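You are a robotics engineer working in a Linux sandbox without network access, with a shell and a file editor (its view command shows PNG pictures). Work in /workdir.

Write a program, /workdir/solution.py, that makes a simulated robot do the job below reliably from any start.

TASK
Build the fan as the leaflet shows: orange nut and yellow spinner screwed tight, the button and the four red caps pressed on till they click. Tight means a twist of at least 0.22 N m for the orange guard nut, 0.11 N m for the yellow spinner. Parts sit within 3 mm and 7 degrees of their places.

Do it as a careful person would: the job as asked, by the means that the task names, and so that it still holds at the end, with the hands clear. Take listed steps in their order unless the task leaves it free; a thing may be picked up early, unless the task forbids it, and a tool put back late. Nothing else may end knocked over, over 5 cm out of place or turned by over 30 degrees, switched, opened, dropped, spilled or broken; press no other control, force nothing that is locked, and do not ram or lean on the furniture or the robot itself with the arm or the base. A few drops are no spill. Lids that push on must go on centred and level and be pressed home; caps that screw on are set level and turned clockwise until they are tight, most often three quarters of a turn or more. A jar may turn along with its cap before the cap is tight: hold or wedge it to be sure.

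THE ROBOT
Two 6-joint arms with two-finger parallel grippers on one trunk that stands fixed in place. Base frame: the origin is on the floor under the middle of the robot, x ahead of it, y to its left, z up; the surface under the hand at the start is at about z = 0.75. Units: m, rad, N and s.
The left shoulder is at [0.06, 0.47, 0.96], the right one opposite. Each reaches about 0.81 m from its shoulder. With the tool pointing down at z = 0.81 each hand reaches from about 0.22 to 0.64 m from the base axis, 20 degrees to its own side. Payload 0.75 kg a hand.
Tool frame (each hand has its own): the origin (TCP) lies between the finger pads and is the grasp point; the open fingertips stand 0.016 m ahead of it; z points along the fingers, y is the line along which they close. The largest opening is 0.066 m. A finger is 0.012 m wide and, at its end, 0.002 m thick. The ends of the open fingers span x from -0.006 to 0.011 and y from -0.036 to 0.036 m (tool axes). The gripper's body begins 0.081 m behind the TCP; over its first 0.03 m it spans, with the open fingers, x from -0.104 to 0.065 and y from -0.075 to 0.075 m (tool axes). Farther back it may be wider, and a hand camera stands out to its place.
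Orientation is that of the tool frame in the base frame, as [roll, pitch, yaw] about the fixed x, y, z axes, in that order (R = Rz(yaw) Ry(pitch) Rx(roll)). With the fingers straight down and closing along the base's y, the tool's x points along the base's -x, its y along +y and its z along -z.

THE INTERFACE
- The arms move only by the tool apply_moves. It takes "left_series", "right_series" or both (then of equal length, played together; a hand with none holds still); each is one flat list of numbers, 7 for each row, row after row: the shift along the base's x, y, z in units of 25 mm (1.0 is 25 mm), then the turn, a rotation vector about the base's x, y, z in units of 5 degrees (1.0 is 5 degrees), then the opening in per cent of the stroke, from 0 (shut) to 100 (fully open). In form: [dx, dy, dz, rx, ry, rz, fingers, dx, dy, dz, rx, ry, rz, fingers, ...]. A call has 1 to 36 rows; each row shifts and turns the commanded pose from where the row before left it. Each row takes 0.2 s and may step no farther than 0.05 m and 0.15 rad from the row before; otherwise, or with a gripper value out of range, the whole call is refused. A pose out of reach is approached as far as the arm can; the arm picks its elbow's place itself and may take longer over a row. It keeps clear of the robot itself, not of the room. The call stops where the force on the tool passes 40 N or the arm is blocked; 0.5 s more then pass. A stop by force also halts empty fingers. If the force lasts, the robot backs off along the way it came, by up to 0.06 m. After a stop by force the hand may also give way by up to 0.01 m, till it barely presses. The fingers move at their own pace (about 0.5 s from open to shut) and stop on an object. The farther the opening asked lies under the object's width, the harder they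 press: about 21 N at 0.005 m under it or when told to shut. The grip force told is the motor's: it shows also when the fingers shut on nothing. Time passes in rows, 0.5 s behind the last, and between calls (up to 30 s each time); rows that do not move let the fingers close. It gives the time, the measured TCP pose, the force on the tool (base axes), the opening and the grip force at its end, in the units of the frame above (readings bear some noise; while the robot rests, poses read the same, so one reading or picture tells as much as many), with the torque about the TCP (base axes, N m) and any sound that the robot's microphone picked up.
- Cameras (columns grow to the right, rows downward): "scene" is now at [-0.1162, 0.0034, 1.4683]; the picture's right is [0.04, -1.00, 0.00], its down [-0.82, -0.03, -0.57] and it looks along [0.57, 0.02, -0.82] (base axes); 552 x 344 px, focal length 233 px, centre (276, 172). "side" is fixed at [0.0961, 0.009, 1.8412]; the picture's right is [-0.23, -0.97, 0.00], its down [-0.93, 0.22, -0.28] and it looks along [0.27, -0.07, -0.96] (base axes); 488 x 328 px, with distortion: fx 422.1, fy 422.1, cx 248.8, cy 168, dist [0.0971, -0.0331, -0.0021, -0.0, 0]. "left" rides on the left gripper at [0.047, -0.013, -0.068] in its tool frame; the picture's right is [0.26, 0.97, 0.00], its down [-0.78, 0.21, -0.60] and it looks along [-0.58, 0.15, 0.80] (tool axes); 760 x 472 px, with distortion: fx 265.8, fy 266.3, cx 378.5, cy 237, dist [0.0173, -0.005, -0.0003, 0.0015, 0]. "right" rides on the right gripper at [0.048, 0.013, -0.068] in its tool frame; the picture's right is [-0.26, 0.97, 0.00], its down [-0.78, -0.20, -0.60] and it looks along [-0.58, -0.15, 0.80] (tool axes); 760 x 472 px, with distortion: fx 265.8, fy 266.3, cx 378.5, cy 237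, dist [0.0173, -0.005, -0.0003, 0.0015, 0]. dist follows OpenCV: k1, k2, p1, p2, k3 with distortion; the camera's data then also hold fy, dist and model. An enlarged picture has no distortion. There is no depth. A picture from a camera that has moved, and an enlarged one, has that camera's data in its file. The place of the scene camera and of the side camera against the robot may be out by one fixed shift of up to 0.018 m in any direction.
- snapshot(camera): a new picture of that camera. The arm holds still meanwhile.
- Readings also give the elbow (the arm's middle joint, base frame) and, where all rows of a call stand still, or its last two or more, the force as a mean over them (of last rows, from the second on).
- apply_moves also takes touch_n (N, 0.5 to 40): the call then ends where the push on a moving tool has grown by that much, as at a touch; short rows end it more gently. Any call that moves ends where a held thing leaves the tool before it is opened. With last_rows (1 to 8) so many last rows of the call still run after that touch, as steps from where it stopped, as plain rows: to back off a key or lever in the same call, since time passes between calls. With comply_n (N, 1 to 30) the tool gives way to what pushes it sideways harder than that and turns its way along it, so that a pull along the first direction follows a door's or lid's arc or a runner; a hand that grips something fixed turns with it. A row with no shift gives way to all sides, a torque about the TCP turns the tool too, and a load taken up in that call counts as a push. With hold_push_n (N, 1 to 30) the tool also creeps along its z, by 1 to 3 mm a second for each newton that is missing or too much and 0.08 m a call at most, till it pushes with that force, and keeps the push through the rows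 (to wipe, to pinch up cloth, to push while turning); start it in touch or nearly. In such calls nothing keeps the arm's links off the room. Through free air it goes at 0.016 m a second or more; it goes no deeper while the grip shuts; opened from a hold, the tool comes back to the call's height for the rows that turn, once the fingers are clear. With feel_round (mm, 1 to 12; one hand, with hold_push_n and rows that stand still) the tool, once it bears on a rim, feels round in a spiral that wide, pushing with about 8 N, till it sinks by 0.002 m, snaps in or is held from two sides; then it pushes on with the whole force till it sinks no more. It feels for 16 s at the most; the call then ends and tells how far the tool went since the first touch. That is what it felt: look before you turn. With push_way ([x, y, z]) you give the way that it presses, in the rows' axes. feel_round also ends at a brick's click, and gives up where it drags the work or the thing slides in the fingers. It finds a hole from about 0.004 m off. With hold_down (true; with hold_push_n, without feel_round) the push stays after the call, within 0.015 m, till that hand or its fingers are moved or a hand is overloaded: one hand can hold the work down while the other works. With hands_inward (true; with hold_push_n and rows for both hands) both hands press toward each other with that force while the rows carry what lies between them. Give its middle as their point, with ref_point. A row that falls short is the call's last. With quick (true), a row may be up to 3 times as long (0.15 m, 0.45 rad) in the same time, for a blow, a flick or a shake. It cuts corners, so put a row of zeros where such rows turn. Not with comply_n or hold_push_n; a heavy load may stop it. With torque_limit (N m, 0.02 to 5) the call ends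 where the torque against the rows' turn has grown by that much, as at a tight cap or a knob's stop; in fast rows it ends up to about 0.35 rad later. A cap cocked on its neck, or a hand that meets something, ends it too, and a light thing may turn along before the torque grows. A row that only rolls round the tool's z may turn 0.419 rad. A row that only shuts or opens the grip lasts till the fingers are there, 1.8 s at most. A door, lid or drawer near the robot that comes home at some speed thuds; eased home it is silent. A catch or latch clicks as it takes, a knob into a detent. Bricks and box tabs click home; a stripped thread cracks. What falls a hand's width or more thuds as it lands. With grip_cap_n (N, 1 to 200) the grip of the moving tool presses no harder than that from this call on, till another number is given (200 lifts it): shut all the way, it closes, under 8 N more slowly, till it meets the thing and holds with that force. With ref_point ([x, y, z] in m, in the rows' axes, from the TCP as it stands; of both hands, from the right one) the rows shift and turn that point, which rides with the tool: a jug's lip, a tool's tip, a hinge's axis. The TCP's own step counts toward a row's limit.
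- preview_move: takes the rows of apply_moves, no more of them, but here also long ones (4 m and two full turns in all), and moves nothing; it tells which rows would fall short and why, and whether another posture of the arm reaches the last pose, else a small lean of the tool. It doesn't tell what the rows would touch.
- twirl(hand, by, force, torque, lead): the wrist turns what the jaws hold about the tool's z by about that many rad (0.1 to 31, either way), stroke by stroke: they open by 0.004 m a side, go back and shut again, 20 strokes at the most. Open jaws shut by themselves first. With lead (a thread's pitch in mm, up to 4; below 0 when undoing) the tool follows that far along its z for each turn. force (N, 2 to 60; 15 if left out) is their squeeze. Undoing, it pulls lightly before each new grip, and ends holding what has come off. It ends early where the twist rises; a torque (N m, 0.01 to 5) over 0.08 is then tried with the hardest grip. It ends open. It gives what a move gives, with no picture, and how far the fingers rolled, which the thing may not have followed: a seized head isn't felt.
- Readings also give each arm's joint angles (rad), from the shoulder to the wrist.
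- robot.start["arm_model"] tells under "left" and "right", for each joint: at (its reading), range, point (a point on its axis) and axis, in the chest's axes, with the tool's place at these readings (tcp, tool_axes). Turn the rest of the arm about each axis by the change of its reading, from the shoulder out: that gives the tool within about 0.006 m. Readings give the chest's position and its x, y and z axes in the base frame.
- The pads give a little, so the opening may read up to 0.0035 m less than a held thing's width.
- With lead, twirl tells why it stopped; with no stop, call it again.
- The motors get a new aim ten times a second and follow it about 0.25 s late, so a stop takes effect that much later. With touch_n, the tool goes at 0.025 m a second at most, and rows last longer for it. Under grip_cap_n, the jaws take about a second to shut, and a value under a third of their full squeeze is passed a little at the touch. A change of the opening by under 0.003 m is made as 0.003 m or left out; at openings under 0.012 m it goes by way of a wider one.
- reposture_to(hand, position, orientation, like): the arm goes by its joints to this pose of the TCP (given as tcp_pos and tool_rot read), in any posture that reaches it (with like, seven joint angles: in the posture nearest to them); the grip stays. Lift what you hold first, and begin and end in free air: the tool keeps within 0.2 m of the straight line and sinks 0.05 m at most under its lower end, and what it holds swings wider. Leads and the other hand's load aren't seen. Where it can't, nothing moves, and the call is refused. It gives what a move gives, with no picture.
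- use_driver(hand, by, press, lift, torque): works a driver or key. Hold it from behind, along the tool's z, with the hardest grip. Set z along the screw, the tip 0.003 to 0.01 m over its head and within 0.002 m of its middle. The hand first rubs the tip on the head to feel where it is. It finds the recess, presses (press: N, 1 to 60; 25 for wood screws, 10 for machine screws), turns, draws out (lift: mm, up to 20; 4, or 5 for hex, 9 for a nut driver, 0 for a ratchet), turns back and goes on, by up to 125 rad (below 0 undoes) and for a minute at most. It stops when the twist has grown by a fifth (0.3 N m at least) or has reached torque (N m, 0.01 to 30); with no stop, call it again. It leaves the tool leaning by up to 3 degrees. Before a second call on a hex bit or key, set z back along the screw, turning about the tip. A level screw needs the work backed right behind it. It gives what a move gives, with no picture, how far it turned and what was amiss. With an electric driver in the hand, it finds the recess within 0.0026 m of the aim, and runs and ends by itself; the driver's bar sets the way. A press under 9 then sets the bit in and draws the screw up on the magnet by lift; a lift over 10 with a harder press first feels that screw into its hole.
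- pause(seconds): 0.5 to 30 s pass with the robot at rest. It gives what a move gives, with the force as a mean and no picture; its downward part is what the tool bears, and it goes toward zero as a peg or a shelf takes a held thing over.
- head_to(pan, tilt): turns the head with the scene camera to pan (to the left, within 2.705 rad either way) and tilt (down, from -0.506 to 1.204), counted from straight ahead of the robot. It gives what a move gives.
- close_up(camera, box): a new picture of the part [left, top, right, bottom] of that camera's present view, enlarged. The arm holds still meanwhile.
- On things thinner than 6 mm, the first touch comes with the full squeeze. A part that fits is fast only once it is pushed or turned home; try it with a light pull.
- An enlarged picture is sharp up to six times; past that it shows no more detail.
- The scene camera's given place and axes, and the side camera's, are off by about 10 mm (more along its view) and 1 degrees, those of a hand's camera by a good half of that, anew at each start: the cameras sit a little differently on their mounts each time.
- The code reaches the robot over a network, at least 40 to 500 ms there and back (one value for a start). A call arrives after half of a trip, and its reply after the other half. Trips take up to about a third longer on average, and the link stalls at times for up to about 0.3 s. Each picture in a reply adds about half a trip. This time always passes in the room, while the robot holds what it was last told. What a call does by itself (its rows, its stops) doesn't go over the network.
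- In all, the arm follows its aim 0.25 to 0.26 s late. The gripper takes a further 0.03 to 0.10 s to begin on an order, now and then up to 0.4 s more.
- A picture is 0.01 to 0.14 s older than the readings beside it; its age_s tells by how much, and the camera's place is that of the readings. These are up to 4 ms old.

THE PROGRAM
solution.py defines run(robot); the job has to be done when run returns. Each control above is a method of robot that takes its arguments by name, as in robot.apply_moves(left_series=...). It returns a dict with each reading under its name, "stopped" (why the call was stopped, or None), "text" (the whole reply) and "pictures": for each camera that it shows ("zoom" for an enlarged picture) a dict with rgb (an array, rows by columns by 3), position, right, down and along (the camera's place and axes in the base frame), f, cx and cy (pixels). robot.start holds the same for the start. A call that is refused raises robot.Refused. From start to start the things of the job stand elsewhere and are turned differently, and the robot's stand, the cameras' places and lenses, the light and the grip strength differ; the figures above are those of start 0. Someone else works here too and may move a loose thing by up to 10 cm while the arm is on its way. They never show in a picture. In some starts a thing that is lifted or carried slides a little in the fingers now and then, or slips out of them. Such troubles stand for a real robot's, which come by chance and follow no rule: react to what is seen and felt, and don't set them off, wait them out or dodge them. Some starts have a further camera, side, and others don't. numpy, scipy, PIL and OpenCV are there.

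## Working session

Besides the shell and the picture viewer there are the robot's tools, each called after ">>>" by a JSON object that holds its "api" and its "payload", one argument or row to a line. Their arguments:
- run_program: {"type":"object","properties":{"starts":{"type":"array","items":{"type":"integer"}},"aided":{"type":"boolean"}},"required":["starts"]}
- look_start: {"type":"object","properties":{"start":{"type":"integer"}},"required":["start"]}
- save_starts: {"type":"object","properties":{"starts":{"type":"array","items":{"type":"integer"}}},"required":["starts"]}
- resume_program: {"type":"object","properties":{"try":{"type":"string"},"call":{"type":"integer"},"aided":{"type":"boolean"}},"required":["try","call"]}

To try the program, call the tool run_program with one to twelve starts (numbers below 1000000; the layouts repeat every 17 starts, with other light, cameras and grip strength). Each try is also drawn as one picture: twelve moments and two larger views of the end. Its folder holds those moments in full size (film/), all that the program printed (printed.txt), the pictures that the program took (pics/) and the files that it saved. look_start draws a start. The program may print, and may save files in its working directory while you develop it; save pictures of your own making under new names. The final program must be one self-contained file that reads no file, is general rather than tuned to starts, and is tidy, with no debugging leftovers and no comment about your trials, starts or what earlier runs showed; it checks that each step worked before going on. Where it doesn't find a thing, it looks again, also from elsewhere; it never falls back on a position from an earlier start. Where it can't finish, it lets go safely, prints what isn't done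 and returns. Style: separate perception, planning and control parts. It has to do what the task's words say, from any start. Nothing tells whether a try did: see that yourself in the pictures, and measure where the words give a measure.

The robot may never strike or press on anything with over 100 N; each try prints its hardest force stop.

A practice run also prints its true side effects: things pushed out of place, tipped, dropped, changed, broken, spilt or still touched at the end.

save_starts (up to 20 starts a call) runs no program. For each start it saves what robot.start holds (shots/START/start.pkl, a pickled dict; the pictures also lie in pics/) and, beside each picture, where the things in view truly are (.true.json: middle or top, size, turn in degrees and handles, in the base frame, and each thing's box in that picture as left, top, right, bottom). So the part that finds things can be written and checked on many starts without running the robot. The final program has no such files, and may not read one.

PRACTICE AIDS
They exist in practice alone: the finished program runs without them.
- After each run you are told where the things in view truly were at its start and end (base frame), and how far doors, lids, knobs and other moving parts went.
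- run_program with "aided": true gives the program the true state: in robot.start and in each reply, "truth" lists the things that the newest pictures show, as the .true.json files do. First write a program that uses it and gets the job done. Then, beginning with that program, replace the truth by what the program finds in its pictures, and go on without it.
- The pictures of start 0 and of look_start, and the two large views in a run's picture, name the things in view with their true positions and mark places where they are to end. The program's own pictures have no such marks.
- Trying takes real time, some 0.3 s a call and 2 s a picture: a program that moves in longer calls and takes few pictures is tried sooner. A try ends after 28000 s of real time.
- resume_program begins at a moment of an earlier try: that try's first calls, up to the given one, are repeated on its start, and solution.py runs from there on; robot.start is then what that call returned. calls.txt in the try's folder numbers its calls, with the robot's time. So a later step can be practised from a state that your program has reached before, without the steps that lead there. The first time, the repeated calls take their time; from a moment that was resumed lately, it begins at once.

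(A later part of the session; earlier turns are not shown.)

```bash
cd /workdir && cat src/f_track.py
```

```text
# ======================================================================================
# Perception: finding the parts and the fan
# ======================================================================================

LEAST_SCORE = {FOOT: 0.35, REAR: 0.2, FRONT: 0.13, GUARDS: 0.13, PROPELLER: 0.45, NUT: 0.22, SPINNER: 0.35,
               BUTTON: 0.25, CAP: 0.35}
LEAST_SHARE = 0.4
LEVEL = np.array([0.4, 0.4, 5]) * DEG       # how far a part that stands on the board may be turned from a guess


def lying_pose(kind):
    """A part on its side over the origin, its top towards x."""
    return pose([-kind.height / 2, 0, kind.radius], rot_y(np.pi / 2))


def middle_of(kind, place):
    return apply(place, kind.height / 2 * UP)


def is_near(kind, place, other, turn):
    """Whether two poses of a part are the same, but for the errors of measuring and for this much of a turn."""
    turned = length(difference(place, other)[3:]) if kind.period else angle_between(place[:3, 2], other[:3, 2])
    return length(middle_of(kind, place) - middle_of(kind, other)) < 10 * MM and turned < turn


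def settled(kind, place):
    """Where a part ends up on the board once it is let go at a pose just over it."""
    if tilt_of(place) < 1:
        return lifted(righted(place), BOARD_TOP - place[2, 3])
    return pose(np.r_[middle_of(kind, place)[:2], BOARD_TOP], rot_z(heading(place[:3, 2]))) @ lying_pose(kind)


def end_for_end(kind, place):
    return place @ pose(kind.height * UP, rot_y(np.pi))


def stances(kind, point, world):
    """The ways in which a small part may rest over a point, likeliest first, as (pose, doubt of the turn) pairs."""
    beyond, doubt = world.beyond_board(point), 6 * MM
    if beyond < doubt:
        yield pose(np.r_[point[:2], BOARD_TOP]), LEVEL * [1, 1, 0.01]
    if beyond > kind.radius - doubt:
        yield pose(np.r_[point[:2], TABLE_TOP]), LEVEL * [1, 1, 0.01]
    if -doubt < beyond < kind.radius + doubt:
        outwards = unit([world.beyond_board(point + 1e-3 * axis) - beyond for axis in np.eye(3)])
        slope = np.arcsin((BOARD_TOP - TABLE_TOP) / (1.4 * kind.radius))
        leaning = pose(rotation=rot(np.cross(UP, outwards) * slope))
        middle = np.r_[point[:2], TABLE_TOP + kind.radius * np.sin(slope) + kind.height / 2 * np.cos(slope)]
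        yield shifted(leaning, middle - middle_of(kind, leaning)), np.array([10, 10, 0.05]) * DEG
    for yaw in np.arange(12) * 30 * DEG:
        yield pose(np.r_[point[:2], world.floor(point)], rot_z(yaw)) @ lying_pose(kind), np.array([2, 2, 15]) * DEG


def settle_small(shot, kind, point, world, others):
    """Fits a small part that was seen over a point, whichever way it rests."""
    best = None
    for rank, (guess, turn) in enumerate(stances(kind, point, world)):
        fit = measure(shot, kind, guess, others, np.array([5, 5, 1]) * MM, turn, 5 * MM)
        fit.share -= 0.04 * (tilt_of(guess) > 1)
        if best is None or fit.share > best.share + 0.02:
            best = fit
        if best.share > 0.93 and rank == 0:
            break
    return best


def hole_contrast(shot, place, height):
    """How much the middle of one end of a knob stands out from the ring around it. A bright one may be a gleam."""
    rings = [np.c_[circle(radius, 16), np.full(16, height)] for radius in (1 * MM, 2.2 * MM, 5 * MM, 6 * MM)]
    rgb = shot.colours(apply(place, np.array(rings)))[0]
    darker = np.log(np.median(rgb[2:].sum(-1)) + 20) - np.log(rgb[:2].sum(-1) + 20)
    return float(np.maximum(darker, -0.4 * darker).mean())


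def right_way_round(shot, kind, place):
    """Turns a knob's pose end for end if the end that faces the camera shows that it is the other one."""
    facing_share = unit(shot.camera[:3, 3] - middle_of(kind, place)) @ place[:3, 2]
    if kind is NUT or abs(facing_share) < 0.3:
        return place
    top_shows = facing_share > 0
    holed = hole_contrast(shot, place, kind.height * top_shows) > 0.2
    return end_for_end(kind, place) if holed == top_shows else place


def fit_candidate(shot, kind, place, world, others):
    """Fits a part at a place that a search has turned up."""
    if kind in SMALL:
        return settle_small(shot, kind, place[:3, 3], world, others)
    astride = world.beyond_board(place[:3, 3]) > -kind.radius and kind is not FOOT
    shift, turn = np.array([5, 5, 3 if astride else 1]) * MM, 4 * DEG if astride else LEVEL
    return measure(shot, kind, place, others, shift, turn, 7 * MM)


def refit(shot, world, part):
    """The best fit for a loose part that should be near its known place; None if nothing like it shows there."""
    kind, others = part.kind, world.without(part).parts
    point = middle_of(kind, part.place)
    floor = np.r_[point[:2], world.floor(point)]
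    yaws = heading(part.place[:3, 0]) + np.arange(-3, 4) * 4 * DEG if kind.period else None
    found = [place for score, place in search(shot, kind, floor, (0.025, 0.025), yaws) if score > LEAST_SCORE[kind]]
    if kind in SMALL:
        found = sorted(found, key=lambda place: length(place[:2, 3] - point[:2])) + [pose(floor)]
    fits = [fit_candidate(shot, kind, place, world, others) for place in found[:1] if not world.is_astray(part)]
    if not fits or fits[0].share < 0.9:
        fits.append(measure(shot, kind, part.place, others, 4 * MM, 5 * DEG, 6 * MM))
        fits[-1].share -= 0.05
    best = max(fits, key=lambda fit: fit.share)
    return best if best.share > LEAST_SHARE + 0.15 * (kind in SMALL) else None


def refind(shot, world, part):
    """The present pose of a loose part, turned like its known one where it looks the same; None if it is gone."""
    fit, kind = refit(shot, world, part), part.kind
    if fit is None or kind not in SMALL:
        return fit and fit.place
    place = fit.place if fit.place[:3, 2] @ part.place[:3, 2] > -0.7 else end_for_end(kind, fit.place)
    if not part.inspected or not is_near(kind, place, part.place, 30 * DEG):
        place = right_way_round(shot, kind, place)
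    return pose(place[:3, 3], rot_between(part.place[:3, 2], place[:3, 2]) @ part.place[:3, :3])


def still_there(shot, world, part):
    fit = measure(shot, part.kind, part.place, world.without(part).parts, 1.5 * MM, 1 * DEG, 4 * MM)
    return fit.share > (0.7 if part.kind in SMALL else 0.35 if part.kind is FRONT else 0.5)


def accounted_for(shot, kind, place, parts):
    """Whether what was found at a place lies within one of these parts, or in line with one as the camera sees it."""
    eye, point = shot.camera[:3, 3], middle_of(kind, place)
    for part in parts:
        middle = middle_of(part.kind, part.place)
        if part.kind is not FOOT and length(middle - point) < 0.7 * max(part.kind.radius, kind.radius) + 6 * MM:
            return True
        aside = length(np.cross(middle - eye, unit(point - eye)))
        if part.kind.paint == kind.paint and aside < part.kind.radius + 5 * MM:
            return True
    ray = apply(inverse(shot.camera), point)
    return bool(first_hits(ray[None] / ray[2], shot.bodies(parts))[0][0] < ray[2]) and kind in SMALL


def missing_kinds(world):
    return [kind for kind in (REAR, PROPELLER, FRONT, NUT, SPINNER, CAP, BUTTON)
            for _ in range(sum(s.kind is kind for s in world.steps_left) - sum(p.kind is kind for p in world.loose))]


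def is_other_guard(shot, world, kind, fit):
    """Whether a fit of one guard is rather a view of the other one."""
    other = {REAR: FRONT, FRONT: REAR}.get(kind)
    rival = other and refit(shot, world, Part(other, settled(other, fit.place)))
    return bool(rival) and rival.share > fit.share + 0.05


def find_missing(shot, world, kinds, least=0.5):
    """Adds to the world whichever of its missing parts of these kinds the shot shows."""
    for kind in kinds:
        for score, place in search(shot, kind, world.board[:3, 3], BOARD_HALF + [0.07, 0.14]):
            if kind not in missing_kinds(world) or score < LEAST_SCORE[kind]:
                break
            if not accounted_for(shot, kind, place, world.parts):
                fit = fit_candidate(shot, kind, place, world, world.parts)
                if fit.share > (0.3 if kind is FRONT else least) and not is_other_guard(shot, world, kind, fit):
                    world.loose.append(Part(kind, fit.place))


def as_one(parts):
    """Parts as one kind, in the frame of the first."""
    frame = inverse(parts[0].place)
    return Kind("group", joined(*((part.kind.mesh, frame @ part.place) for part in parts)), parts[0].kind.paint)


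def track_fan(shot, world, within, load=(), least=LEAST_SHARE):
    """Brings the fan's pose up to date, which may be this far off. Tells whether the fan was found."""
    anchor = world.on_fan(REAR) or world.foot
    kind = GUARDS if world.on_fan(FRONT) else anchor.kind
    others = [part for part in (*world.parts, *load) if part is not anchor and (kind, part.kind) != (GUARDS, FRONT)]
    guess = righted(anchor.place)
    guess[2, 3] = BOARD_TOP + (anchor.kind is REAR) * STEPS[1].home[2, 3]
    shift, turn, reach = np.array([3, 3, 1]) * MM, LEVEL, 3 * MM
    if within > 5 * MM:
        turns = min(kind.period / 2, 25 * within if kind is FOOT else 12 * within)
        yaws = heading(guess[:3, 0]) + np.arange(-turns, turns, 0.06)
        found = search(shot, kind, guess[:3, 3], (within, within), yaws)
        if not found or found[0][0] < 0.5 * LEAST_SCORE[kind]:
            return False
        guess, reach = found[0][1], 6 * MM
        moved = guess @ inverse(anchor.place)
        others = [Part(part.kind, moved @ part.place) if part in world.fan else part for part in others]
    elif any(part.kind in (REAR, FRONT) for part in load):
        shift, turn, reach, least = np.array([1, 1, 0.7]) * MM, 0.5 * DEG, 2 * MM, 0.25
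    shape = as_one([anchor, world.on_fan(FRONT)]) if kind is GUARDS else kind
    fit = measure(shot, shape, guess, others, shift, turn, reach)
    yaw = rear_turn(shot, fit.place, [*world.loose, *load]) if anchor.kind is REAR else 0
    if abs(yaw) > 1 * DEG:
        turned = fit.place @ pose(rotation=rot_z(yaw))
        caps = [part for part in world.fan if part.kind is CAP]
        others = [Part(CAP, turned @ inverse(guess) @ part.place) if part in caps else part for part in others]
        fit = max(fit, measure(shot, shape, turned, others, shift, turn, reach), key=lambda fit: fit.share)
    if fit.share < least or fit.share * fit.count < 16:
        return False
    world.move_fan(fit.place @ inverse(anchor.place))
    return True


def locate_fan(shot, world, load=()):
    """Tracks the fan in ever wider bounds, in case it has been moved. Failing that, a poorer match in place will do."""
    return (any(track_fan(shot, world, within, load) for within in (4 * MM, 25 * MM, 125 * MM))
            or track_fan(shot, world, 4 * MM, load, 0.8 * LEAST_SHARE))


def seated_pose(shot, world, step, known):
    """The pose of a part that was last known to be about on its seat; None if it does not show there."""
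    seat, play, best = world.seat(step), 0.6 if step.kind in SMALL else 2, None
    over = inverse(seat) @ known
    yaws = heading(over[:3, 0]) + np.arange(0, 90 if step.kind is PROPELLER else 1, 6) * DEG
    shift, turn = np.array([play, play, 4]) * MM, np.array([2, 2, 3]) * DEG
    tries = [(seat @ pose(over[2, 3] * UP, rot_z(yaw)), 1, 0) for yaw in yaws]
    for guess, scale, handicap in tries + [(known, 1, 0.1), (known, 2.5, 0.15)] * (step.kind not in SMALL):
        fit = measure(shot, step.kind, guess, world.parts, scale * shift, scale * turn, scale * 4 * MM)
        best = fit if best is None or fit.share > best.share + handicap else best
        if best.share > 0.8:
            break
    return best.place if best.share > LEAST_SHARE else None


def is_seated(step, error):
    """Whether a part with this pose in the frame of its home is on its seat, though perhaps not yet fastened."""
    tilt, turn = (7 * DEG, np.inf) if step.kind in SMALL or step.kind is PROPELLER else (2.2 * DEG, 4 * DEG)
    return (length(error[:2, 3]) < 3.5 * MM and error[2, 3] < step.rest + 3.5 * MM and tilt_of(error) < tilt
            and abs(heading(error[:3, 0])) < turn)


def held_pose(shot, kind, held, others):
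    """A held part's pose in the tool frame; None if it does not show. It may have drooped, slid or tipped there."""
    shift, turn = np.array([3, 0.4, 3]) * MM, np.array([1, 5, 2]) * DEG
    if kind is REAR:
        shift, turn = np.array([5, 2, 8]) * MM, np.array([6, 6, 3]) * DEG
    if kind in SMALL:
        moved = [pose(PAD, rot_y(angle)) @ pose(-PAD) @ held for angle in (-20 * DEG, 20 * DEG)]
    else:
        moved = [inverse(shot.tool) @ lifted(shot.tool @ held, -depth) for depth in (6 * MM, 12 * MM)]
    best = None
    for guess, scale, handicap in [(held, 1, 0), (held, 3, 0.03)] + [(guess, 1.5, 0.1) for guess in moved]:
        cover = spread(scale * shift, scale * turn, shot.tool[:3, :3])
        fit = measure_with(shot, kind, shot.tool @ guess, others, cover, scale * 4 * MM)
        best = fit if best is None or fit.share > best.share + handicap else best
        if best.share > 0.85:
            break
    return inverse(shot.tool) @ best.place if best.share > LEAST_SHARE else None
```

```bash
cd /workdir && cat src/n_job.py src/m_skills.py
```

```text
# ======================================================================================
# Control: the job
# ======================================================================================

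MOST_ACTIONS = 70
MOST_SETBACKS = 16
MOST_TUGS = 3


class Job(Hands):
    """Works through the leaflet, and picks up again after setbacks."""

    def __init__(self, robot):
        super().__init__(robot)
        self.station = None         # where the fan is to be built
        self.surveyed = False

    @property
    def undone(self):
        return [self.pending] * bool(self.pending) + (self.world.steps_left if self.world else STEPS)

    def next_transfer(self):
        world, kind = self.world, self.world.steps_left[0].kind
        if not any(part.kind is kind for part in world.loose):
            raise Setback(f"the {kind.name} is nowhere to be seen")
        if self.station is not None and (stands_at(world, self.station) or not world.on_fan(REAR)):
            plan = plan_next(self.chains, world, self.station)
            if plan.part:
                return plan
        self.station = plan_station(self.chains, world) if self.tugs < MOST_TUGS else world.foot.place
        plan = plan_next(self.chains, world, self.station)
        if not plan.part:
            raise Setback(f"no way is found to fit the {kind.name}")
        return plan

    def secure(self, step):
        """Looks at a part on its seat, and screws or presses it home if it is not there yet."""
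        height = self.height_on_seat(step)
        if height is None:
            self.pending = None
            raise Setback(f"the {step.kind.name} is not on its seat")
        if self.fastened > (height > 2.5 * MM):
            self.pending = None
        elif step.twist:
            self.screw_on(step)
        else:
            self.push_on(step)

    def take_stock(self):
        """Finds everything afresh. A part may have dropped onto its seat or onto something, or been jolted off it."""
        world, shots = self.world, self.survey()
        step, self.mislaid, self.surveyed = self.mislaid, None, True
        if step and step.kind in missing_kinds(world):
            world.fit(Part(step.kind, lifted(world.seat(step), step.rest)), step)
            return self.expect(step)
        if missing_kinds(world):
            self.seek_strays(shots)
        for step in list(world.fitted)[-1:]:
            if not step.rest and not self.pending:
                self.expect(step)

    def act(self):
        """Does the next thing that is due."""
        if self.load:
            return self.put_back()
        if not self.surveyed:
            self.take_stock()
        if self.pending:
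            return self.secure(self.pending)
        for part in self.world.loose:
            if part.kind in SMALL and tilt_of(part.place) > 6 * DEG and not part.inspected:
                return self.inspect(part)
        plan = self.next_transfer()
        if plan.part in self.world.fan:
            self.drag(plan)
        elif self.take(plan):
            if plan.step:
                self.bring_home(plan.step)
            else:
                self.set_down(plan.spot, plan.hold)

    def put_back(self):
        """Leaves the part in the hand on the board, or on whatever is under it if there is no way to the board."""
        load = self.load
        self.surveyed = False
        plan = plan_unloading(load.arm.chain, self.world, load.plan)
        try:
            if plan.part:
                self.set_down(plan.spot, plan.hold)
        finally:
            if self.load:
                load.arm.push(2, MOST_ROWS * ROW_TIME)
                self.let_go(load.arm, FULL_OPENING)

    def recover(self):
        """Frees the hands from whatever they were at."""
        self.surveyed = False
        if self.load and not self.load.arm.holds(self.load.kind):
            self.mislaid, self.load = self.load.plan.step, None
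        obstacles = Obstacles(self.world)
        for arm in self.arms.values():
            with contextlib.suppress(Setback):
                if self.load and arm is self.load.arm:
                    arm.ease()
                    self.lift_clear()
                elif obstacles.room(arm.chain, arm.tool, arm.opening) < 10 * MM:
                    self.let_go(arm, min(FULL_OPENING, arm.opening + 8 * MM))

    def work(self):
        setbacks = []
        for _ in range(MOST_ACTIONS):
            if not self.undone or len(setbacks) > MOST_SETBACKS:
                break
            try:
                self.act()
            except (Setback, ValueError) as setback:    # the latter comes of a fit or a plan that has no solution
                print(f"Setback: {setback}.")
                if str(setback) in setbacks[-2:]:       # it is tried in another way next
                    for arm in self.arms.values():
                        arm.chain.failed.append(arm.tool)
                setbacks.append(str(setback))
                self.recover()

    def finish(self):
        """Leaves nothing in the hands and takes them clear of the work."""
        with contextlib.suppress(Setback):
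            if self.load:
                self.put_back()
        self.recover()
        for arm in self.arms.values():
            with contextlib.suppress(Setback):
                self.park(arm)


def run(robot):
    job = Job(robot)
    try:
        job.begin()
        job.work()
    except Setback as setback:
        print(f"Stopped: {setback}.")
    if job.world:
        job.finish()
    if job.undone:
        print("Not done: " + ", ".join(step.kind.name for step in job.undone) + ".")
    else:
        print("The fan is built.")

# ======================================================================================
# Control: handling the parts
# ======================================================================================

SEATING_TURNS = np.array([0, 1, -1, 0, 2, -2]) * DEG     # how the front guard is turned from try to try
WOUND_BACK, STROKE = -2.75, 5.2     # the wrist's angle before a stroke of screwing, and the stroke
HARDEST_DRAG = 32                   # the force reading, joint friction included, at which a hold on the fan is given up
FREE_STROKES, MOST_STROKES = 7, 12   # a thread runs free for a little over six turns


@dataclass
class Load:
    """A part in a hand."""
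    arm: Arm
    part: Part
    held: np.ndarray        # its pose in the tool frame
    plan: Transfer

    @property
    def kind(self):
        return self.part.kind

    @property
    def place(self):
        return self.arm.tool @ self.held

    @property
    def cloud(self):
        return apply(self.held, self.kind.cloud[::3])


class Hands(Crew):
    """The single actions of the job. Each one checks its result and raises a Setback if that is amiss."""
    load = None
    mislaid = None      # the step whose part has left the hand on its way to its seat
    pending = None      # the step whose part is on its seat but has not yet been seen to be home
    strokes = 0         # how many strokes of screwing it has had
    tugs = 0            # how often the fan has been drawn along by a part that is screwed on
    fastened = 0        # 1 once that part has been pressed or screwed on, more if it needs nothing else for sure

    def find_fan(self, shot, load=(), world=None):
        if not locate_fan(shot, world or self.world, load):
            raise Setback("the fan is not where it was")

    def find_again(self, arm, part):
        """Measures a part from close by. Tells whether it lies as it was thought to."""
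        world, before = self.world, part.place
        shot = self.look(arm, around(part.kind, part.place, 20 * MM))
        if part in world.fan:
            self.find_fan(shot)
        else:
            part.place = refind(shot, world, part)
            if part.place is None:
                world.forget(part)
                raise Setback(f"the {part.kind.name} is not where it was")
        part.inspected &= is_near(part.kind, part.place, before, 30 * DEG)
        return is_near(part.kind, part.place, before, 8 * DEG)

    def inspect(self, part):
        """Looks closely at a small part that does not stand upright, to see how it rests and which end is which."""
        for _ in range(2):
            axis = part.place[:3, 2] if abs(part.place[2, 2]) < 0.5 else None
            if self.find_again(self.bring_eye_to(part, axis), part) or tilt_of(part.place) < 1:
                break
        part.inspected = True

    def grasp(self, plan):
        """Shuts a hand on a part. If the part turns out to lie otherwise, it only notes that and gives False."""
        arm, part = self.arms[plan.side], plan.part
        self.travel(arm, backed(part.place @ plan.hold, LOOK_BACK), GRIPS[part.kind].wide)
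        if not self.find_again(arm, part):
            return False
        goal = part.place @ plan.hold
        if arm.approach(goal, way=goal[:3, 2]) > 3 * MM:
            raise Setback(f"the fingers did not get round the {part.kind.name}")
        if arm.resistance(goal[:3, 2]) > 8:
            arm.ease()
        arm.shut()
        if not arm.holds(part.kind):
            raise Setback(f"the fingers shut to {arm.opening / MM:.0f} mm on the {part.kind.name}")
        return True

    def take(self, plan):
        """Lifts a part and measures how it lies in the hand."""
        if not self.grasp(plan):
            return False
        arm, part = self.arms[plan.side], plan.part
        held = inverse(arm.tool) @ part.place
        held = shifted(held, [0, inverse(plan.hold)[1, 3] - held[1, 3], 0])
        self.world.forget(part)
        self.load = Load(arm, part, held, plan)
        self.lift_clear()
        self.watch_load()
        return True

    def lift_clear(self):
        """Raises the part in the hand straight up, off the board or out of whatever it stands in."""
        load, arm, cloud = self.load, self.load.arm, self.world.cloud()
        around_it = cloud[np.linalg.norm(cloud[:, :2] - load.place[:2, 3], axis=1) < load.kind.radius + 3 * MM]
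        height = max(45 * MM, around_it[:, 2].max(initial=0) + 12 * MM - load.place[2, 3])
        start = arm.tool
        arm.move(lifted(start, 15 * MM), 0.3)
        if arm.resistance(UP) > 9.5 and arm.miss(start)[2] > -5 * MM:
            self.mislaid = load.plan.step
            self.let_go(arm, GRIPS[load.kind].loose)
            raise Setback(f"the {load.kind.name} is stuck")
        arm.move(arm.chain.drawn_in(lifted(start, min(height, 90 * MM))))

    def watch_load(self, *subjects):
        """Checks that the part is still in the hand and measures how it lies there."""
        load = self.load
        if not load.arm.holds(load.kind):
            raise Setback(f"the {load.kind.name} has slipped out of the fingers")
        shot = self.look(load.arm, np.vstack([around(load.kind, load.place, 8 * MM), *subjects]))
        held = held_pose(shot, load.kind, load.held, self.world.parts)
        if held is None:
            raise Setback(f"the {load.kind.name} does not show in the hand")
        load.held, load.part.place = held, shot.tool @ held
        return shot

    def carry(self, place):
        load = self.load
        self.travel(load.arm, load.arm.chain.drawn_in(place @ inverse(load.held)), load=load.cloud)

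    def let_go(self, arm, opening):
        """Opens the fingers and draws them off the part."""
        with contextlib.suppress(Setback):
            arm.ease()
        arm.open_to(opening)
        self.load = None
        arm.move(backed(arm.tool, 20 * MM), 0.3)
        arm.move(arm.chain.drawn_in(backed(arm.tool, LOOK_BACK - 20 * MM)))

    def set_down(self, spot, hold):
        """Leaves the part in the hand at a spot on the board."""
        load = self.load
        arm, part = load.arm, load.part
        self.travel(arm, arm.chain.drawn_in(lifted(spot @ hold, 35 * MM)), load=load.cloud)
        self.watch_load()
        goal = plan_lowering(arm.chain, self.world, load.kind, spot, hold, load.held)
        arm.approach(lifted(goal, 4 * MM), load.held[:3, 3])
        arm.push(2)
        part.place = settled(part.kind, load.place)
        self.let_go(arm, max(GRIPS[part.kind].wide, plan_release(self.world, part, arm.tool)))
        self.world.loose.append(part)
        self.find_again(arm, part)

    def drag(self, plan):
        """Draws the fan along the board, taking some of its weight so that its feet slide."""
        before = plan.part.place
        if not self.grasp(plan):
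            return
        for step, part in self.world.fitted.items():
            if part is plan.part:       # a part that has served as a handle is tightened again
                self.expect(step)
                self.strokes, self.tugs = FREE_STROKES, self.tugs + 1
        arm = self.arms[plan.side]
        start = arm.tool
        goal = plan.spot @ inverse(before) @ start
        try:
            for _ in range(7):
                if arm.miss(start)[2] > -4 * MM:
                    arm.nudge(np.r_[7 * MM * UP, 0, 0, 0])
            for tool in waypoints(start, goal, int(length(arm.miss(goal)) / (15 * MM)) + 3)[1:] + [goal]:
                step = difference(lifted(tool, 4 * MM * (arm.resistance(UP) < 10)), arm.tool)
                arm.nudge(step * min(1, 25 * MM / length(step[:3])))
                if not arm.holds(plan.part.kind):
                    raise Setback("the fan has slipped out of the fingers")
                if length(arm.reading("ft_force")) > HARDEST_DRAG:
                    arm.chain.failed.append(arm.tool)
                    break
        finally:
            motion = difference(arm.tool, start) * [1, 1, 0, 0, 0, 1]
            self.world.move_fan(nudged(plan.part.place, motion) @ inverse(plan.part.place))
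        self.let_go(arm, GRIPS[plan.part.kind].wide)
        self.find_fan(self.look(arm))

    def sight_seat(self, step):
        """Measures the part in the hand, in pictures that also show its seat."""
        return self.watch_load(around(CAP, lifted(self.world.seat(step), max(0.0, step.entry - CAP.height))))

    def choose_turn(self, step):
        turn = plan_seating(self.load.arm.chain, self.world, step, self.load.held)
        if turn is None:
            raise Setback(f"the {step.kind.name} cannot be brought to its seat as it lies in the hand")
        return turn

    def hand_at_seat(self, step, turn):
        return self.world.seat(step) @ turn @ inverse(self.load.held)

    def look_at_seat(self, step, turn):
        """Measures the part in the hand and its seat together. Gives the hand's pose for the part's home."""
        shot = self.sight_seat(step)
        if step.kind in SMALL:
            locate_fan(shot, self.world, [self.load.part])
        elif step.kind is not FRONT:    # from close by it hides the rear guard
            track_fan(shot, self.world, 4 * MM, [self.load.part])
        return self.hand_at_seat(step, turn)

    def insert(self, step, turn):
        """Lowers the part in the hand onto its seat. Tells whether it has gone on."""
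        arm, point, clicks = self.load.arm, self.load.held[:3, 3], self.link.clicks
        arm.approach(lifted(self.hand_at_seat(step, turn), step.entry + HOVER), point)
        goal, point = self.look_at_seat(step, turn), self.load.held[:3, 3]
        if angle_between(goal[:3, 2], arm.tool[:3, 2]) > 2.5 * DEG:
            arm.move(lifted(goal, step.entry + HOVER + 5 * MM), 0.3)
        arm.creep(lifted(goal, step.entry + 2 * MM), point, onward=True)
        if step.kind is REAR:
            if arm.creep(lifted(goal, -1.5 * MM), point, press=7 * MM) < 6 * MM:
                arm.shuffle(self.world.foot.place)
        elif step.kind is PROPELLER:
            arm.push(step.push, 3.0)
            if -arm.miss(goal, point)[2] > step.entry / 2:
                arm.feel_in(step.push)
        else:
            arm.feel_in(step.push)
        if self.link.clicks > clicks:
            return True
        arm.ease()
        if step.kind in SMALL:
            goal, point = self.look_at_seat(step, turn), self.load.held[:3, 3]
        miss = arm.miss(goal, point)
        return (-miss[2] < (step.entry + step.rest) / 2 and tilt_of(self.load.place) < 15 * DEG
                and length(miss[:2]) < (3 * MM if step.kind in SMALL else 8 * MM))

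    def press(self, arm, step, clicks):
        """Pushes down ever harder until there are more clicks than this."""
        for extra in (2, 6):
            if self.link.clicks == clicks:
                arm.push(step.push + extra, 2.4)

    def bring_home(self, step):
        """Puts the part in the hand on its seat, clicks it on if it clicks, and lets go."""
        load, world = self.load, self.world
        arm, clicks = load.arm, self.link.clicks
        self.carry(lifted(world.seat(step) @ self.choose_turn(step), step.over + FIRST_LOOK))
        if not locate_fan(self.sight_seat(step), world, [load.part]) and step.kind is not FRONT:
            arm.chain.failed.append(arm.tool)
            raise Setback("the fan is not where it was")
        turn = self.choose_turn(step)
        for twist in turns_about_z(SEATING_TURNS if step.kind is FRONT else np.zeros(3)):
            self.carry(lifted(world.seat(step) @ turn, step.over + FIRST_LOOK))
            before = load.held
            if self.insert(step, turn @ twist):
                break
            if step.kind in SMALL and not is_near(step.kind, load.held, before, 10 * DEG):
                raise Setback(f"the {step.kind.name} has tipped in the fingers")
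            self.lift_clear()
        else:
            arm.chain.failed.append(arm.tool)
            raise Setback(f"the {step.kind.name} does not go onto its seat")
        if step.clicks:
            self.press(arm, step, clicks)
        load.part.place = load.place if step.kind is PROPELLER else load.place @ inverse(turn)
        opening = plan_release(world, load.part, arm.tool)
        world.fit(load.part, step)
        self.expect(step, step.clicks and self.link.clicks > clicks)
        self.let_go(arm, opening)

    def expect(self, step, clicked=False):
        """Notes that a step's part is to be looked at on its seat."""
        self.pending, self.strokes, self.fastened = step, 0, 2 * (clicked or not step.rest)

    def error_on_seat(self, arm, step):
        """Measures a fitted part. Gives its pose in the frame of its home, or None if it does not show there."""
        part, below = self.world.fitted[step], self.world.up_to(step)
        shot, before = self.look(arm, around(step.kind, part.place, 15 * MM)), below.foot.place
        if not locate_fan(shot, below, [part]):
            return None
        part.place = below.foot.place @ inverse(before) @ part.place
        place = seated_pose(shot, below, step, part.place)
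        part.place = part.place if place is None else place
        return None if place is None else inverse(below.seat(step)) @ place

    def height_on_seat(self, step):
        """How high over its home a fitted part sits; None if it is off its seat, and then it counts as loose again."""
        part, seen = self.world.fitted[step], False
        for eye in (self.eye_on, self.bring_eye_to):
            error = self.error_on_seat(eye(part), step)
            seen |= error is not None
            if error is not None and (is_seated(step, error) or self.fastened and step.rest):
                if step.kind is REAR:
                    self.world.centre_under_guard()
                return error[2, 3]
        self.world.loose += [part] * seen
        del self.world.fitted[step]
        return None

    def centre_over(self, arm, step, earlier=None):
        """Brings the open fingers down around a part on the shaft, with the wrist wound back. Gives that pose.

        The strokes draw the fan under the hand, so the hand keeps towards an earlier pose lest the fan wander.
        """
        goal = screwing_pose(arm.chain, step, self.world.foot.place, WOUND_BACK)
        self.travel(arm, arm.chain.drawn_in(lifted(goal, SCREW_LOOK)), GRIPS[step.kind].wide)
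        self.find_fan(self.look(arm, around(step.kind, self.world.fitted[step].place, 15 * MM)))
        goal = screwing_pose(arm.chain, step, self.world.foot.place, WOUND_BACK)
        if earlier is not None:
            back = (earlier - goal)[:3, 3] * [1, 1, 0]
            goal = shifted(goal, back * 3 * MM / max(3 * MM, length(back)))
        if arm.approach(goal) > 3 * MM:
            raise Setback(f"the fingers did not get round the {step.kind.name}")
        arm.ease()
        return goal

    def tighten(self, arm, step, idle):
        """One stroke in small steps, given the twist that the wrist shows when idle. Tells whether the part is tight.

        The readings are noisy, so medians count. A slightly lower twist that lasts will do, as the fingers may slip.
        """
        twists, free = [0.0] * 16, False
        while arm.angles[5] < WOUND_BACK + STROKE:
            arm.roll(0.15 if free else 0.03)
            twists.append(arm.twist - idle)
            free = max(twists[-2:]) < 0.08
            if np.median(twists[-3:]) > step.twist or np.median(twists[-16:]) > 0.82 * step.twist:
                return True
        return False

    def screw_on(self, step):
        """Runs a part down its thread in quick strokes, and then tightens it."""
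        place = self.world.foot.place
        arm = min(self.arms.values(), key=lambda arm: (screwing_cost(arm.chain, step, place),
                                                       length(place[:3, 3] - arm.chain.shoulder)))
        goal, idles = self.centre_over(arm, step), []
        for _ in range(MOST_STROKES):
            arm.roll(0.15)
            idles.append(arm.twist)
            arm.shut()
            if not arm.holds(step.kind):
                raise Setback(f"the fingers shut to {arm.opening / MM:.0f} mm on the {step.kind.name}")
            self.strokes += 1
            if self.strokes <= FREE_STROKES:
                if not arm.spin(STROKE, 0.6 * step.twist):
                    self.strokes = FREE_STROKES
                    arm.ease()
            elif self.tighten(arm, step, np.median(idles)):
                self.fastened += 1
                return self.let_go(arm, GRIPS[step.kind].wide)
            arm.open_to(GRIPS[step.kind].wide)
            arm.roll(WOUND_BACK - arm.angles[5])
            miss = arm.miss(goal)
            if length(miss[:2]) > 3.5 * MM or abs(miss[2]) > 2.5 * MM:
                goal = self.centre_over(arm, step, goal)
        raise Setback(f"the {step.kind.name} does not come tight")

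    def push_on(self, step):
        """Presses a part on with the shut fingertips."""
        part, clicks = self.world.fitted[step], self.link.clicks
        plan = plan_push(self.chains, self.world, step)
        if not plan.part:
            raise Setback(f"the top of the {step.kind.name} cannot be reached")
        arm = self.arms[plan.side]
        self.travel(arm, arm.chain.drawn_in(lifted(self.world.seat(step) @ plan.hold, 30 * MM)), GRIPS[step.kind].wide)
        self.find_fan(self.look(arm, around(step.kind, part.place)))
        goal = self.world.seat(step) @ plan.hold
        arm.shut()
        arm.approach(lifted(goal, step.rest + 2 * MM))
        self.press(arm, step, clicks)
        self.fastened += 1 + (self.link.clicks > clicks)
        arm.move(arm.chain.drawn_in(lifted(arm.tool, 30 * MM)))
        arm.open_to(GRIPS[step.kind].wide)
```

```bash
cd /workdir && cat src/l_crew.py src/d_world.py src/f_unseated.py
```

```text
# ======================================================================================
# Control: looking about
# ======================================================================================

HEAD_TILT = 0.96
PARKED = {"left": pose([0.28, 0.5, 1.04], facing(0)), "right": pose([0.28, -0.5, 1.04], facing(0))}
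# Views of a landmark: the hand's heading against the arm's, its lean, how far short it stops, and its height.
FOOT_VIEWS = [(0, 0, 0.12, 0.99), (1.3, 0, 0.12, 0.99), (-1.3, 0, 0.12, 0.99), (0, 0.5, 0.14, 0.98)]
GUARD_VIEWS = [(0, 0.4, 0.18, 0.92), (1.3, 0, 0.1, 0.92), (2.5, 0, 0.1, 0.92), (-1.3, 0, 0.1, 0.92),
               (-2.5, 0, 0.1, 0.92)]
FAN_VIEWS = [(0, 0.1, 0.03, 1.03), (1.3, 0.1, 0.03, 1.03), (-1.3, 0.1, 0.03, 1.03)]
SWEEP_VIEWS = [(0, 0.25, 0.14, 1.0), (1.2, 0.1, 0.1, 1.0), (-1.2, 0.1, 0.1, 1.0)]


def viewpoint(chain, point, turn, tilt, short, height):
    yaw = heading(point - chain.shoulder) + turn
    return chain.drawn_in(pose(np.r_[(point - short * level(yaw))[:2], height], facing(yaw, tilt)), 15 * MM)


def around(kind, place, margin=12 * MM):
    """Points that frame a part in a picture."""
    outline = circle(kind.radius + margin, 8)
    return apply(place, np.vstack([np.c_[outline, np.full(8, z)] for z in (-margin, kind.height + margin)]))


class Crew:
    """The arms and cameras, and what they have found out about the work place."""

    def __init__(self, robot):
        self.link = Link(robot)
        self.arms = {side: Arm(self.link, side) for side in PARKED}
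        self.chains = {side: arm.chain for side, arm in self.arms.items()}
        self.scene = self.world = None

    def shoot(self, camera, lens, subjects=(), opening=None):
        """A wide view, and an enlarged one of each set of points."""
        shot = lens.shot([View(self.link.call("snapshot", camera=camera)["pictures"][camera], lens.gains)], opening)
        for points in subjects:
            box = shot.views[0].box_around(apply(inverse(shot.camera), points))
            if box[2] - box[0] < 0.8 * shot.views[0].size[0]:
                picture = self.link.call("close_up", camera=camera, box=box)["pictures"]["zoom"]
                shot.views.append(View(picture, lens.gains))
        return shot

    def look(self, arm, *subjects):
        return self.shoot(arm.side, arm.lens, subjects, arm.opening)

    def overview(self, board):
        """The whole board as the head sees it, enlarged in three tiles."""
        tile = np.array(list(itertools.product((-0.2, 0.25), (-0.19, 0.19), (0, 0.06))))
        return self.shoot("scene", self.scene, [apply(board, tile + [0, y, 0]) for y in (0.33, -0.33, 0)])

    def travel(self, arm, target, opening=None, load=None):
        """Takes a hand through free air, while the other one keeps out of the way."""
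        for other in self.arms.values():
            if other is not arm and target is not PARKED[arm.side]:
                self.park(other)
        path = plan_route(arm.chain, arm.angles, target, Obstacles(self.world), max(arm.opening, opening or 0), load,
                          1.0 if load is None else 0.7)
        if path is None:
            arm.chain.failed.append(target)
            raise Setback(f"the {arm.side} hand finds no free way")
        arm.fingers = arm.fingers if opening is None else opening
        arm.follow(path)
        arm.learn_aim()

    def park(self, arm):
        if length(arm.miss(PARKED[arm.side])) > 50 * MM:
            self.travel(arm, PARKED[arm.side])

    def try_viewpoint(self, arm, target):
        """Takes an open hand to a viewpoint, if that can be reached safely."""
        if not np.isfinite(arm.chain.strain(target)):
            return False
        if Obstacles(self.world).room(arm.chain, target, FULL_OPENING) < 20 * MM:
            return False
        self.travel(arm, target, FULL_OPENING)
        return True

    def bring_eye_to(self, part, axis=None):
        """Takes a hand to where its camera has a part before it from close by, and gives that arm."""
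        side, tool = plan_viewpoint(self.chains, self.world, part, axis)
        if side is None:
            raise Setback(f"no hand can be brought to have a close look at the {part.kind.name}")
        self.travel(self.arms[side], tool, FULL_OPENING)
        return self.arms[side]

    def eye_on(self, part):
        """An arm whose camera has a part before it from close by; one is taken there if need be."""
        for arm in self.arms.values():
            ahead = apply(inverse(arm.tool @ arm.lens.mount), middle_of(part.kind, part.place))
            if length(ahead) < 0.24 and angle_between(ahead, UP) < 50 * DEG:
                return arm
        return self.bring_eye_to(part)

    def begin(self):
        """Clears the head's view, finds the board and the large parts and learns the errors of cameras and joints."""
        for arm in self.arms.values():
            arm.learn_aim()
            arm.fingers = FULL_OPENING
            arm.follow(arc(arm.chain, arm.angles, PARKED[arm.side], 1.0))
        for tilt in (HEAD_TILT, HEAD_TILT - 0.1, HEAD_TILT + 0.1):
            shot = self.first_look(tilt)
            if self.world:
                break
        else:
            raise Setback("the board or the fan's foot is nowhere to be seen")
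        world = self.world
        sightings = [sight_landmark(self.scene, shot, part, world.without(part).loose, 6 * MM) for part in world.parts]
        for arm in self.arms.values():
            self.calibrate_arm(arm, sightings)
        world.loose = [part for part in world.loose if not world.is_astray(part)]

    def first_look(self, tilt):
        self.link.call("head_to", pan=0.0, tilt=tilt)
        wide = View(self.link.call("snapshot", camera="scene")["pictures"]["scene"])
        self.scene = Lens(wide.told)
        self.scene.gains = white_balance(self.scene.shot([wide]), WORK_PLACE, (0.08, 0.25))
        shot = self.shoot("scene", self.scene)
        board = find_board(shot)
        if board is not None:
            shot = self.overview(board)
            feet = search(shot, FOOT, board[:3, 3], BOARD_HALF)
            if feet and feet[0][0] > LEAST_SCORE[FOOT]:
                self.world = World(board, Part(FOOT, feet[0][1]), [])
                find_missing(shot, self.world, (REAR, PROPELLER, FRONT), 0.3)
        return shot

    def calibrate_arm(self, arm, sightings):
        """Looks at the large parts from several postures, and at the fingers."""
        world, lens = self.world, arm.lens
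        lenses = [self.scene] + [other.lens for other in self.arms.values()]
        guard = min(world.loose or [world.foot],
                    key=lambda part: length(part.place[:3, 3] - arm.chain.shoulder) + (part.kind is PROPELLER))
        views = [(world.foot, view) for view in FOOT_VIEWS] + [(guard, view) for view in GUARD_VIEWS]
        fingers = marks = 0
        for landmark, view in views:
            if not self.try_viewpoint(arm, viewpoint(arm.chain, landmark.place[:3, 3], *view)):
                continue
            if not marks:
                gains = white_balance(self.look(arm), world.board[:3, 3], BOARD_HALF - 0.04, world.parts)
                lens.gains = lens.gains * gains
            shot, within = self.look(arm), 80 * MM if marks < 2 else 10 * MM if marks < 4 else 5 * MM
            found = [sight_fingers(lens, shot.views[0], arm.opening, fingers < 2)]
            found += [sight_landmark(lens, shot, part, [other for other in world.parts if other is not part], within)
                      for part in world.parts]
            fingers, marks = fingers + bool(found[0]), marks + any(found[1:])
            sightings += found
            calibrate(lenses, [sighting for sighting in sightings if sighting])
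        arm.open_to(30 * MM)
        tips = self.look(arm, apply(arm.tool, level_grid(np.zeros(3), (0.03, 0.03), 0.03).reshape(-1, 3)))
        sightings.append(sight_fingers(lens, tips.views[-1], arm.opening, False))
        calibrate(lenses, [sighting for sighting in sightings if sighting])
        if marks < 3 or not fingers:
            raise Setback(f"the {arm.side} hand's camera does not show the parts and the fingers well enough")

    def survey(self):
        """Finds the board, the fan and the loose parts afresh, from the head and from the hands. Gives the shots."""
        world = self.world
        for arm in self.arms.values():
            self.park(arm)
        shot = self.overview(world.board)
        board = find_board(shot)
        world.board = world.board if board is None else board
        world.loose = [part for part in world.loose if still_there(shot, world, part)]
        fan_found = track_fan(shot, world, 4 * MM) or track_fan(shot, world, 130 * MM)
        if fan_found and world.fan[-1].kind is REAR:        # no nut holds it on its key yet
            track_fan(shot, world.up_to(STEPS[1]), 130 * MM, world.fan[-1:])
        find_missing(shot, world, dict.fromkeys(missing_kinds(world)))
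        shots = [shot]
        for view, y in itertools.product(SWEEP_VIEWS, (-0.3, -0.1, 0.1, 0.3)):
            if fan_found and not missing_kinds(world):
                break
            arm = self.arms["left" if y > 0 else "right"]
            if self.try_viewpoint(arm, viewpoint(arm.chain, apply(world.board, [0, y, 0]), *view)):
                shots.append(self.look(arm))
                fan_found = fan_found or track_fan(shots[-1], world, 130 * MM)
                self.pick_out_missing(arm, shots[-1])
        if not fan_found:
            raise Setback("the fan is nowhere to be seen")
        return shots

    def pick_out_missing(self, arm, shot):
        """Adds the missing parts that a hand's shot shows. A small one has to show in an enlarged view as well."""
        world, known = self.world, len(self.world.loose)
        find_missing(shot, world, dict.fromkeys(missing_kinds(world)))
        for part in world.loose[known:]:
            if part.kind in SMALL and not refit(self.look(arm, around(part.kind, part.place, 20 * MM)), world, part):
                world.forget(part)

    def seek_strays(self, shots):
        """Looks down at the fan from all round, and adds the missing parts that lie on top of something."""
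        world = self.world
        for arm, view in itertools.product(self.arms.values(), FAN_VIEWS):
            if self.try_viewpoint(arm, viewpoint(arm.chain, world.foot.place[:3, 3], *view)):
                shots.append(self.look(arm))
        for kind in dict.fromkeys(missing_kinds(world)):
            place = find_stray(shots, world, kind)
            if place is not None:
                world.loose.append(Part(kind, place))

# ======================================================================================
# The leaflet's steps, and what is known of the work place
# ======================================================================================


@dataclass(eq=False)
class Step:
    """One part to be fitted. The heights are those of its underside above its home."""
    kind: Kind
    home: np.ndarray        # its pose in the foot's frame
    over: float             # where it is clear of everything below it
    entry: float            # where it meets what it goes on
    rest: float = 0.0       # where it comes to rest unless it is pressed or screwed on
    push: float = 4.0       # the force to set it on with
    twist: float = 0.0      # the torque to tighten it with, with a margin over what the task asks
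    clicks: bool = False


STEPS = [Step(BUTTON, pose(PEG + 2 * MM * UP), 8 * MM, 8 * MM, 3 * MM, 14, clicks=True),
         Step(REAR, pose(95 * MM * UP), 61 * MM, 17.5 * MM),
         Step(NUT, pose(98.1 * MM * UP), 57.9 * MM, 14.4 * MM, 5.4 * MM, twist=0.35),
         Step(PROPELLER, pose(117 * MM * UP), 39 * MM, 39 * MM),
         Step(SPINNER, pose(145 * MM * UP), 11 * MM, 11 * MM, 5.5 * MM, twist=0.2),
         Step(FRONT, pose(137.1 * MM * UP), 30 * MM, 12.7 * MM),
         *(Step(CAP, lifted(on_pin_circle(angle), 141 * MM), 8.8 * MM, 8.8 * MM, 3 * MM, 10, clicks=True)
           for angle in PIN_ANGLES)]


@dataclass(eq=False)
class Part:
    kind: Kind
    place: np.ndarray
    inspected: bool = False     # whether a hand's camera has seen how it rests


@dataclass
class World:
    board: np.ndarray
    foot: Part
    loose: list                                     # the parts that lie about; one in a hand is not among them
    fitted: dict = field(default_factory=dict)      # the part on the fan for each step, in the order of fitting

    @property
    def fan(self):
        return [self.foot, *self.fitted.values()]

    @property
    def parts(self):
        return self.fan + self.loose

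    @property
    def steps_left(self):
        return [step for step in STEPS if step not in self.fitted]

    def on_fan(self, kind):
        return next((part for part in self.fan if part.kind is kind), None)

    def steps_for(self, kind):
        """The steps that a part may be used for: the one whose turn it is, else all that are left of its kind."""
        left = self.steps_left
        return left[:1] if left[0].kind is kind else [step for step in left if step.kind is kind]

    def seat(self, step):
        """A step's home in the base frame. The rear guard has play, so what goes on its pins is reckoned from it."""
        if step.kind in (FRONT, CAP):
            return self.on_fan(REAR).place @ inverse(STEPS[1].home) @ step.home
        return self.foot.place @ step.home

    def cloud(self):
        return np.vstack([apply(part.place, part.kind.cloud) for part in self.parts])

    def forget(self, part):
        self.loose = [other for other in self.loose if other is not part]

    def fit(self, part, step):
        self.forget(part)
        self.fitted[step] = part

    def centre_under_guard(self):
        """Reckons the foot from the rear guard on it, which shows far better."""
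        guard = self.on_fan(REAR)
        place = guard.place
        self.move_fan(place @ inverse(self.seat(STEPS[1])))
        guard.place = place

    def move_fan(self, motion):
        for part in self.fan:
            part.place = squared(motion @ part.place)

    def beyond_board(self, points):
        """How far points lie outside the board's edge; negative on the board."""
        return (np.abs(apply(inverse(self.board), points)[..., :2]) - BOARD_HALF).max(-1)

    def floor(self, points):
        return np.where(self.beyond_board(points) < 0, BOARD_TOP, TABLE_TOP)

    def is_astray(self, part):
        """Whether a loose part rests on another one."""
        leans = part.kind not in SMALL and tilt_of(part.place) > 8 * DEG
        return leans or apply(part.place, part.kind.mesh.points)[:, 2].min() > BOARD_TOP + 5 * MM

    def copy(self):
        return World(self.board, replace(self.foot), [replace(part) for part in self.loose],
                     {step: replace(part) for step, part in self.fitted.items()})

    def without(self, *parts):
        return World(self.board, self.foot, [part for part in self.loose if part not in parts], self.fitted)

    def with_foot_at(self, place):
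        """The world with the fan at another place."""
        world = self.copy()
        world.move_fan(place @ inverse(self.foot.place))
        return replace(world, loose=self.loose)

    def up_to(self, step):
        """The world without a fitted step's part."""
        return World(self.board, self.foot, self.loose, {s: part for s, part in self.fitted.items() if s is not step})

    def before(self, step, foot_place):
        """The world as it will be when a step's turn has come, with the foot at a given place."""
        earlier = STEPS[:STEPS.index(step)]
        loose = [part for part in self.loose if part.kind is step.kind or all(part.kind is not s.kind for s in earlier)]
        return World(self.board, Part(FOOT, foot_place), loose, {s: Part(s.kind, foot_place @ s.home) for s in earlier})

# ======================================================================================
# Perception: finding a part that has fallen onto something
# ======================================================================================

VOXEL = 5 * MM


def paint_votes(shot, paint, points, parts):
    """How much each of an array of points shows a paint that these known parts do not account for."""
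    view, flat = shot.views[0], points.reshape(-1, points.shape[-2], 3)
    known = np.zeros(view.rgb.shape[:2], np.uint8)
    for part in parts:
        mesh = part.kind.mesh
        quads = apply(inverse(shot.camera) @ part.place, mesh.points)[mesh.faces[mesh.paints == paint]]
        for quad in view.project(quads[quads[..., 2].min(1) > 0.02]):
            cv2.fillConvexPoly(known, np.round(quad).astype(np.int32), 1)
    pixels = view.project(apply(inverse(shot.camera), flat)).astype(np.float32)
    known = cv2.remap(cv2.dilate(known, np.ones((3, 3))), pixels, None, cv2.INTER_NEAREST)
    rgb, seen = shot.colours(flat)
    return (likeness(rgb, paint) * seen * (known == 0)).reshape(points.shape[:-1])


def attitudes(kind, steepest, spacing):
    """Rotations, about evenly spaced, that lean a part by up to an angle."""
    leans = [level(way) * lean for lean in np.arange(0, steepest + 1e-6, spacing)
             for way in np.linspace(0, 2 * np.pi, max(1, round(2 * np.pi * np.sin(lean) / spacing)), endpoint=False)]
    return [rot(lean) @ rot_z(yaw) for lean in leans for yaw in np.arange(0, kind.period or 0.1, 15 * DEG)]


def stray_guesses(shots, world, kind):
    """Rough poses for a part at the place over the board where the shots agree best on its paint."""
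    layer = level_grid(np.r_[world.board[:2, 3], TABLE_TOP], BOARD_HALF + 0.1, VOXEL)
    points = layer + np.arange(56)[:, None, None, None] * VOXEL * UP
    votes = np.maximum(sum(paint_votes(shot, kind.paint, points, world.parts) for shot in shots) - 1.5, 0)
    votes *= apply(inverse(world.board), layer)[..., 0] < BOARD_HALF[0] + 0.03
    peak = np.unravel_index(np.argmax(ndimage.gaussian_filter(votes, 0.6 * kind.radius / VOXEL)), votes.shape)
    if kind in SMALL:
        return [pose(points[peak] - kind.height / 2 * turn[:, 2], turn) for turn in attitudes(kind, 90 * DEG, 30 * DEG)]
    span = int(1.7 * kind.radius / VOXEL)
    window = (slice(None), *(slice(max(0, k - span), k + span) for k in peak[1:]))
    votes, points = votes[window].astype(np.float32), points[window]
    spectrum, cloud, found = fft.rfftn(votes), cloud_of(kind.mesh), []
    for rotation in attitudes(kind, 60 * DEG, 12 * DEG):
        shape = np.zeros_like(votes)
        np.add.at(shape, tuple(np.round(cloud @ rotation.T / VOXEL).astype(int).T[::-1]), 1)
        scores = fft.irfftn(spectrum * fft.rfftn(shape).conj(), votes.shape)
        found.append((scores.max(), pose(points[np.unravel_index(np.argmax(scores), scores.shape)], rotation)))
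    return [place for _, place in sorted(found, key=lambda pair: -pair[0])[:8]]


def find_stray(shots, world, kind):
    """The pose of a part that lies on top of something; None unless several shots bear it out."""
    best, best_share = None, 0.35 if kind is FRONT else 0.5
    for place in stray_guesses(shots, world, kind):
        cover, fits = spread(5 * MM, 15 * DEG), []
        for reach, shot in itertools.product((8 * MM, 3 * MM), shots):
            fits.append(measure_with(shot, kind, place, world.parts, cover, reach))
            if fits[-1].count > 20:
                place, cover = fits[-1].place, fits[-1].cover + spread(1.5 * MM, 2 * DEG)
        shares = sorted(fit.share for fit in fits[len(shots):] if fit.count > 20)
        if len(shares) > 1 and np.mean(shares[-3:]) > best_share:
            best, best_share = place, np.mean(shares[-3:])
    return best
```

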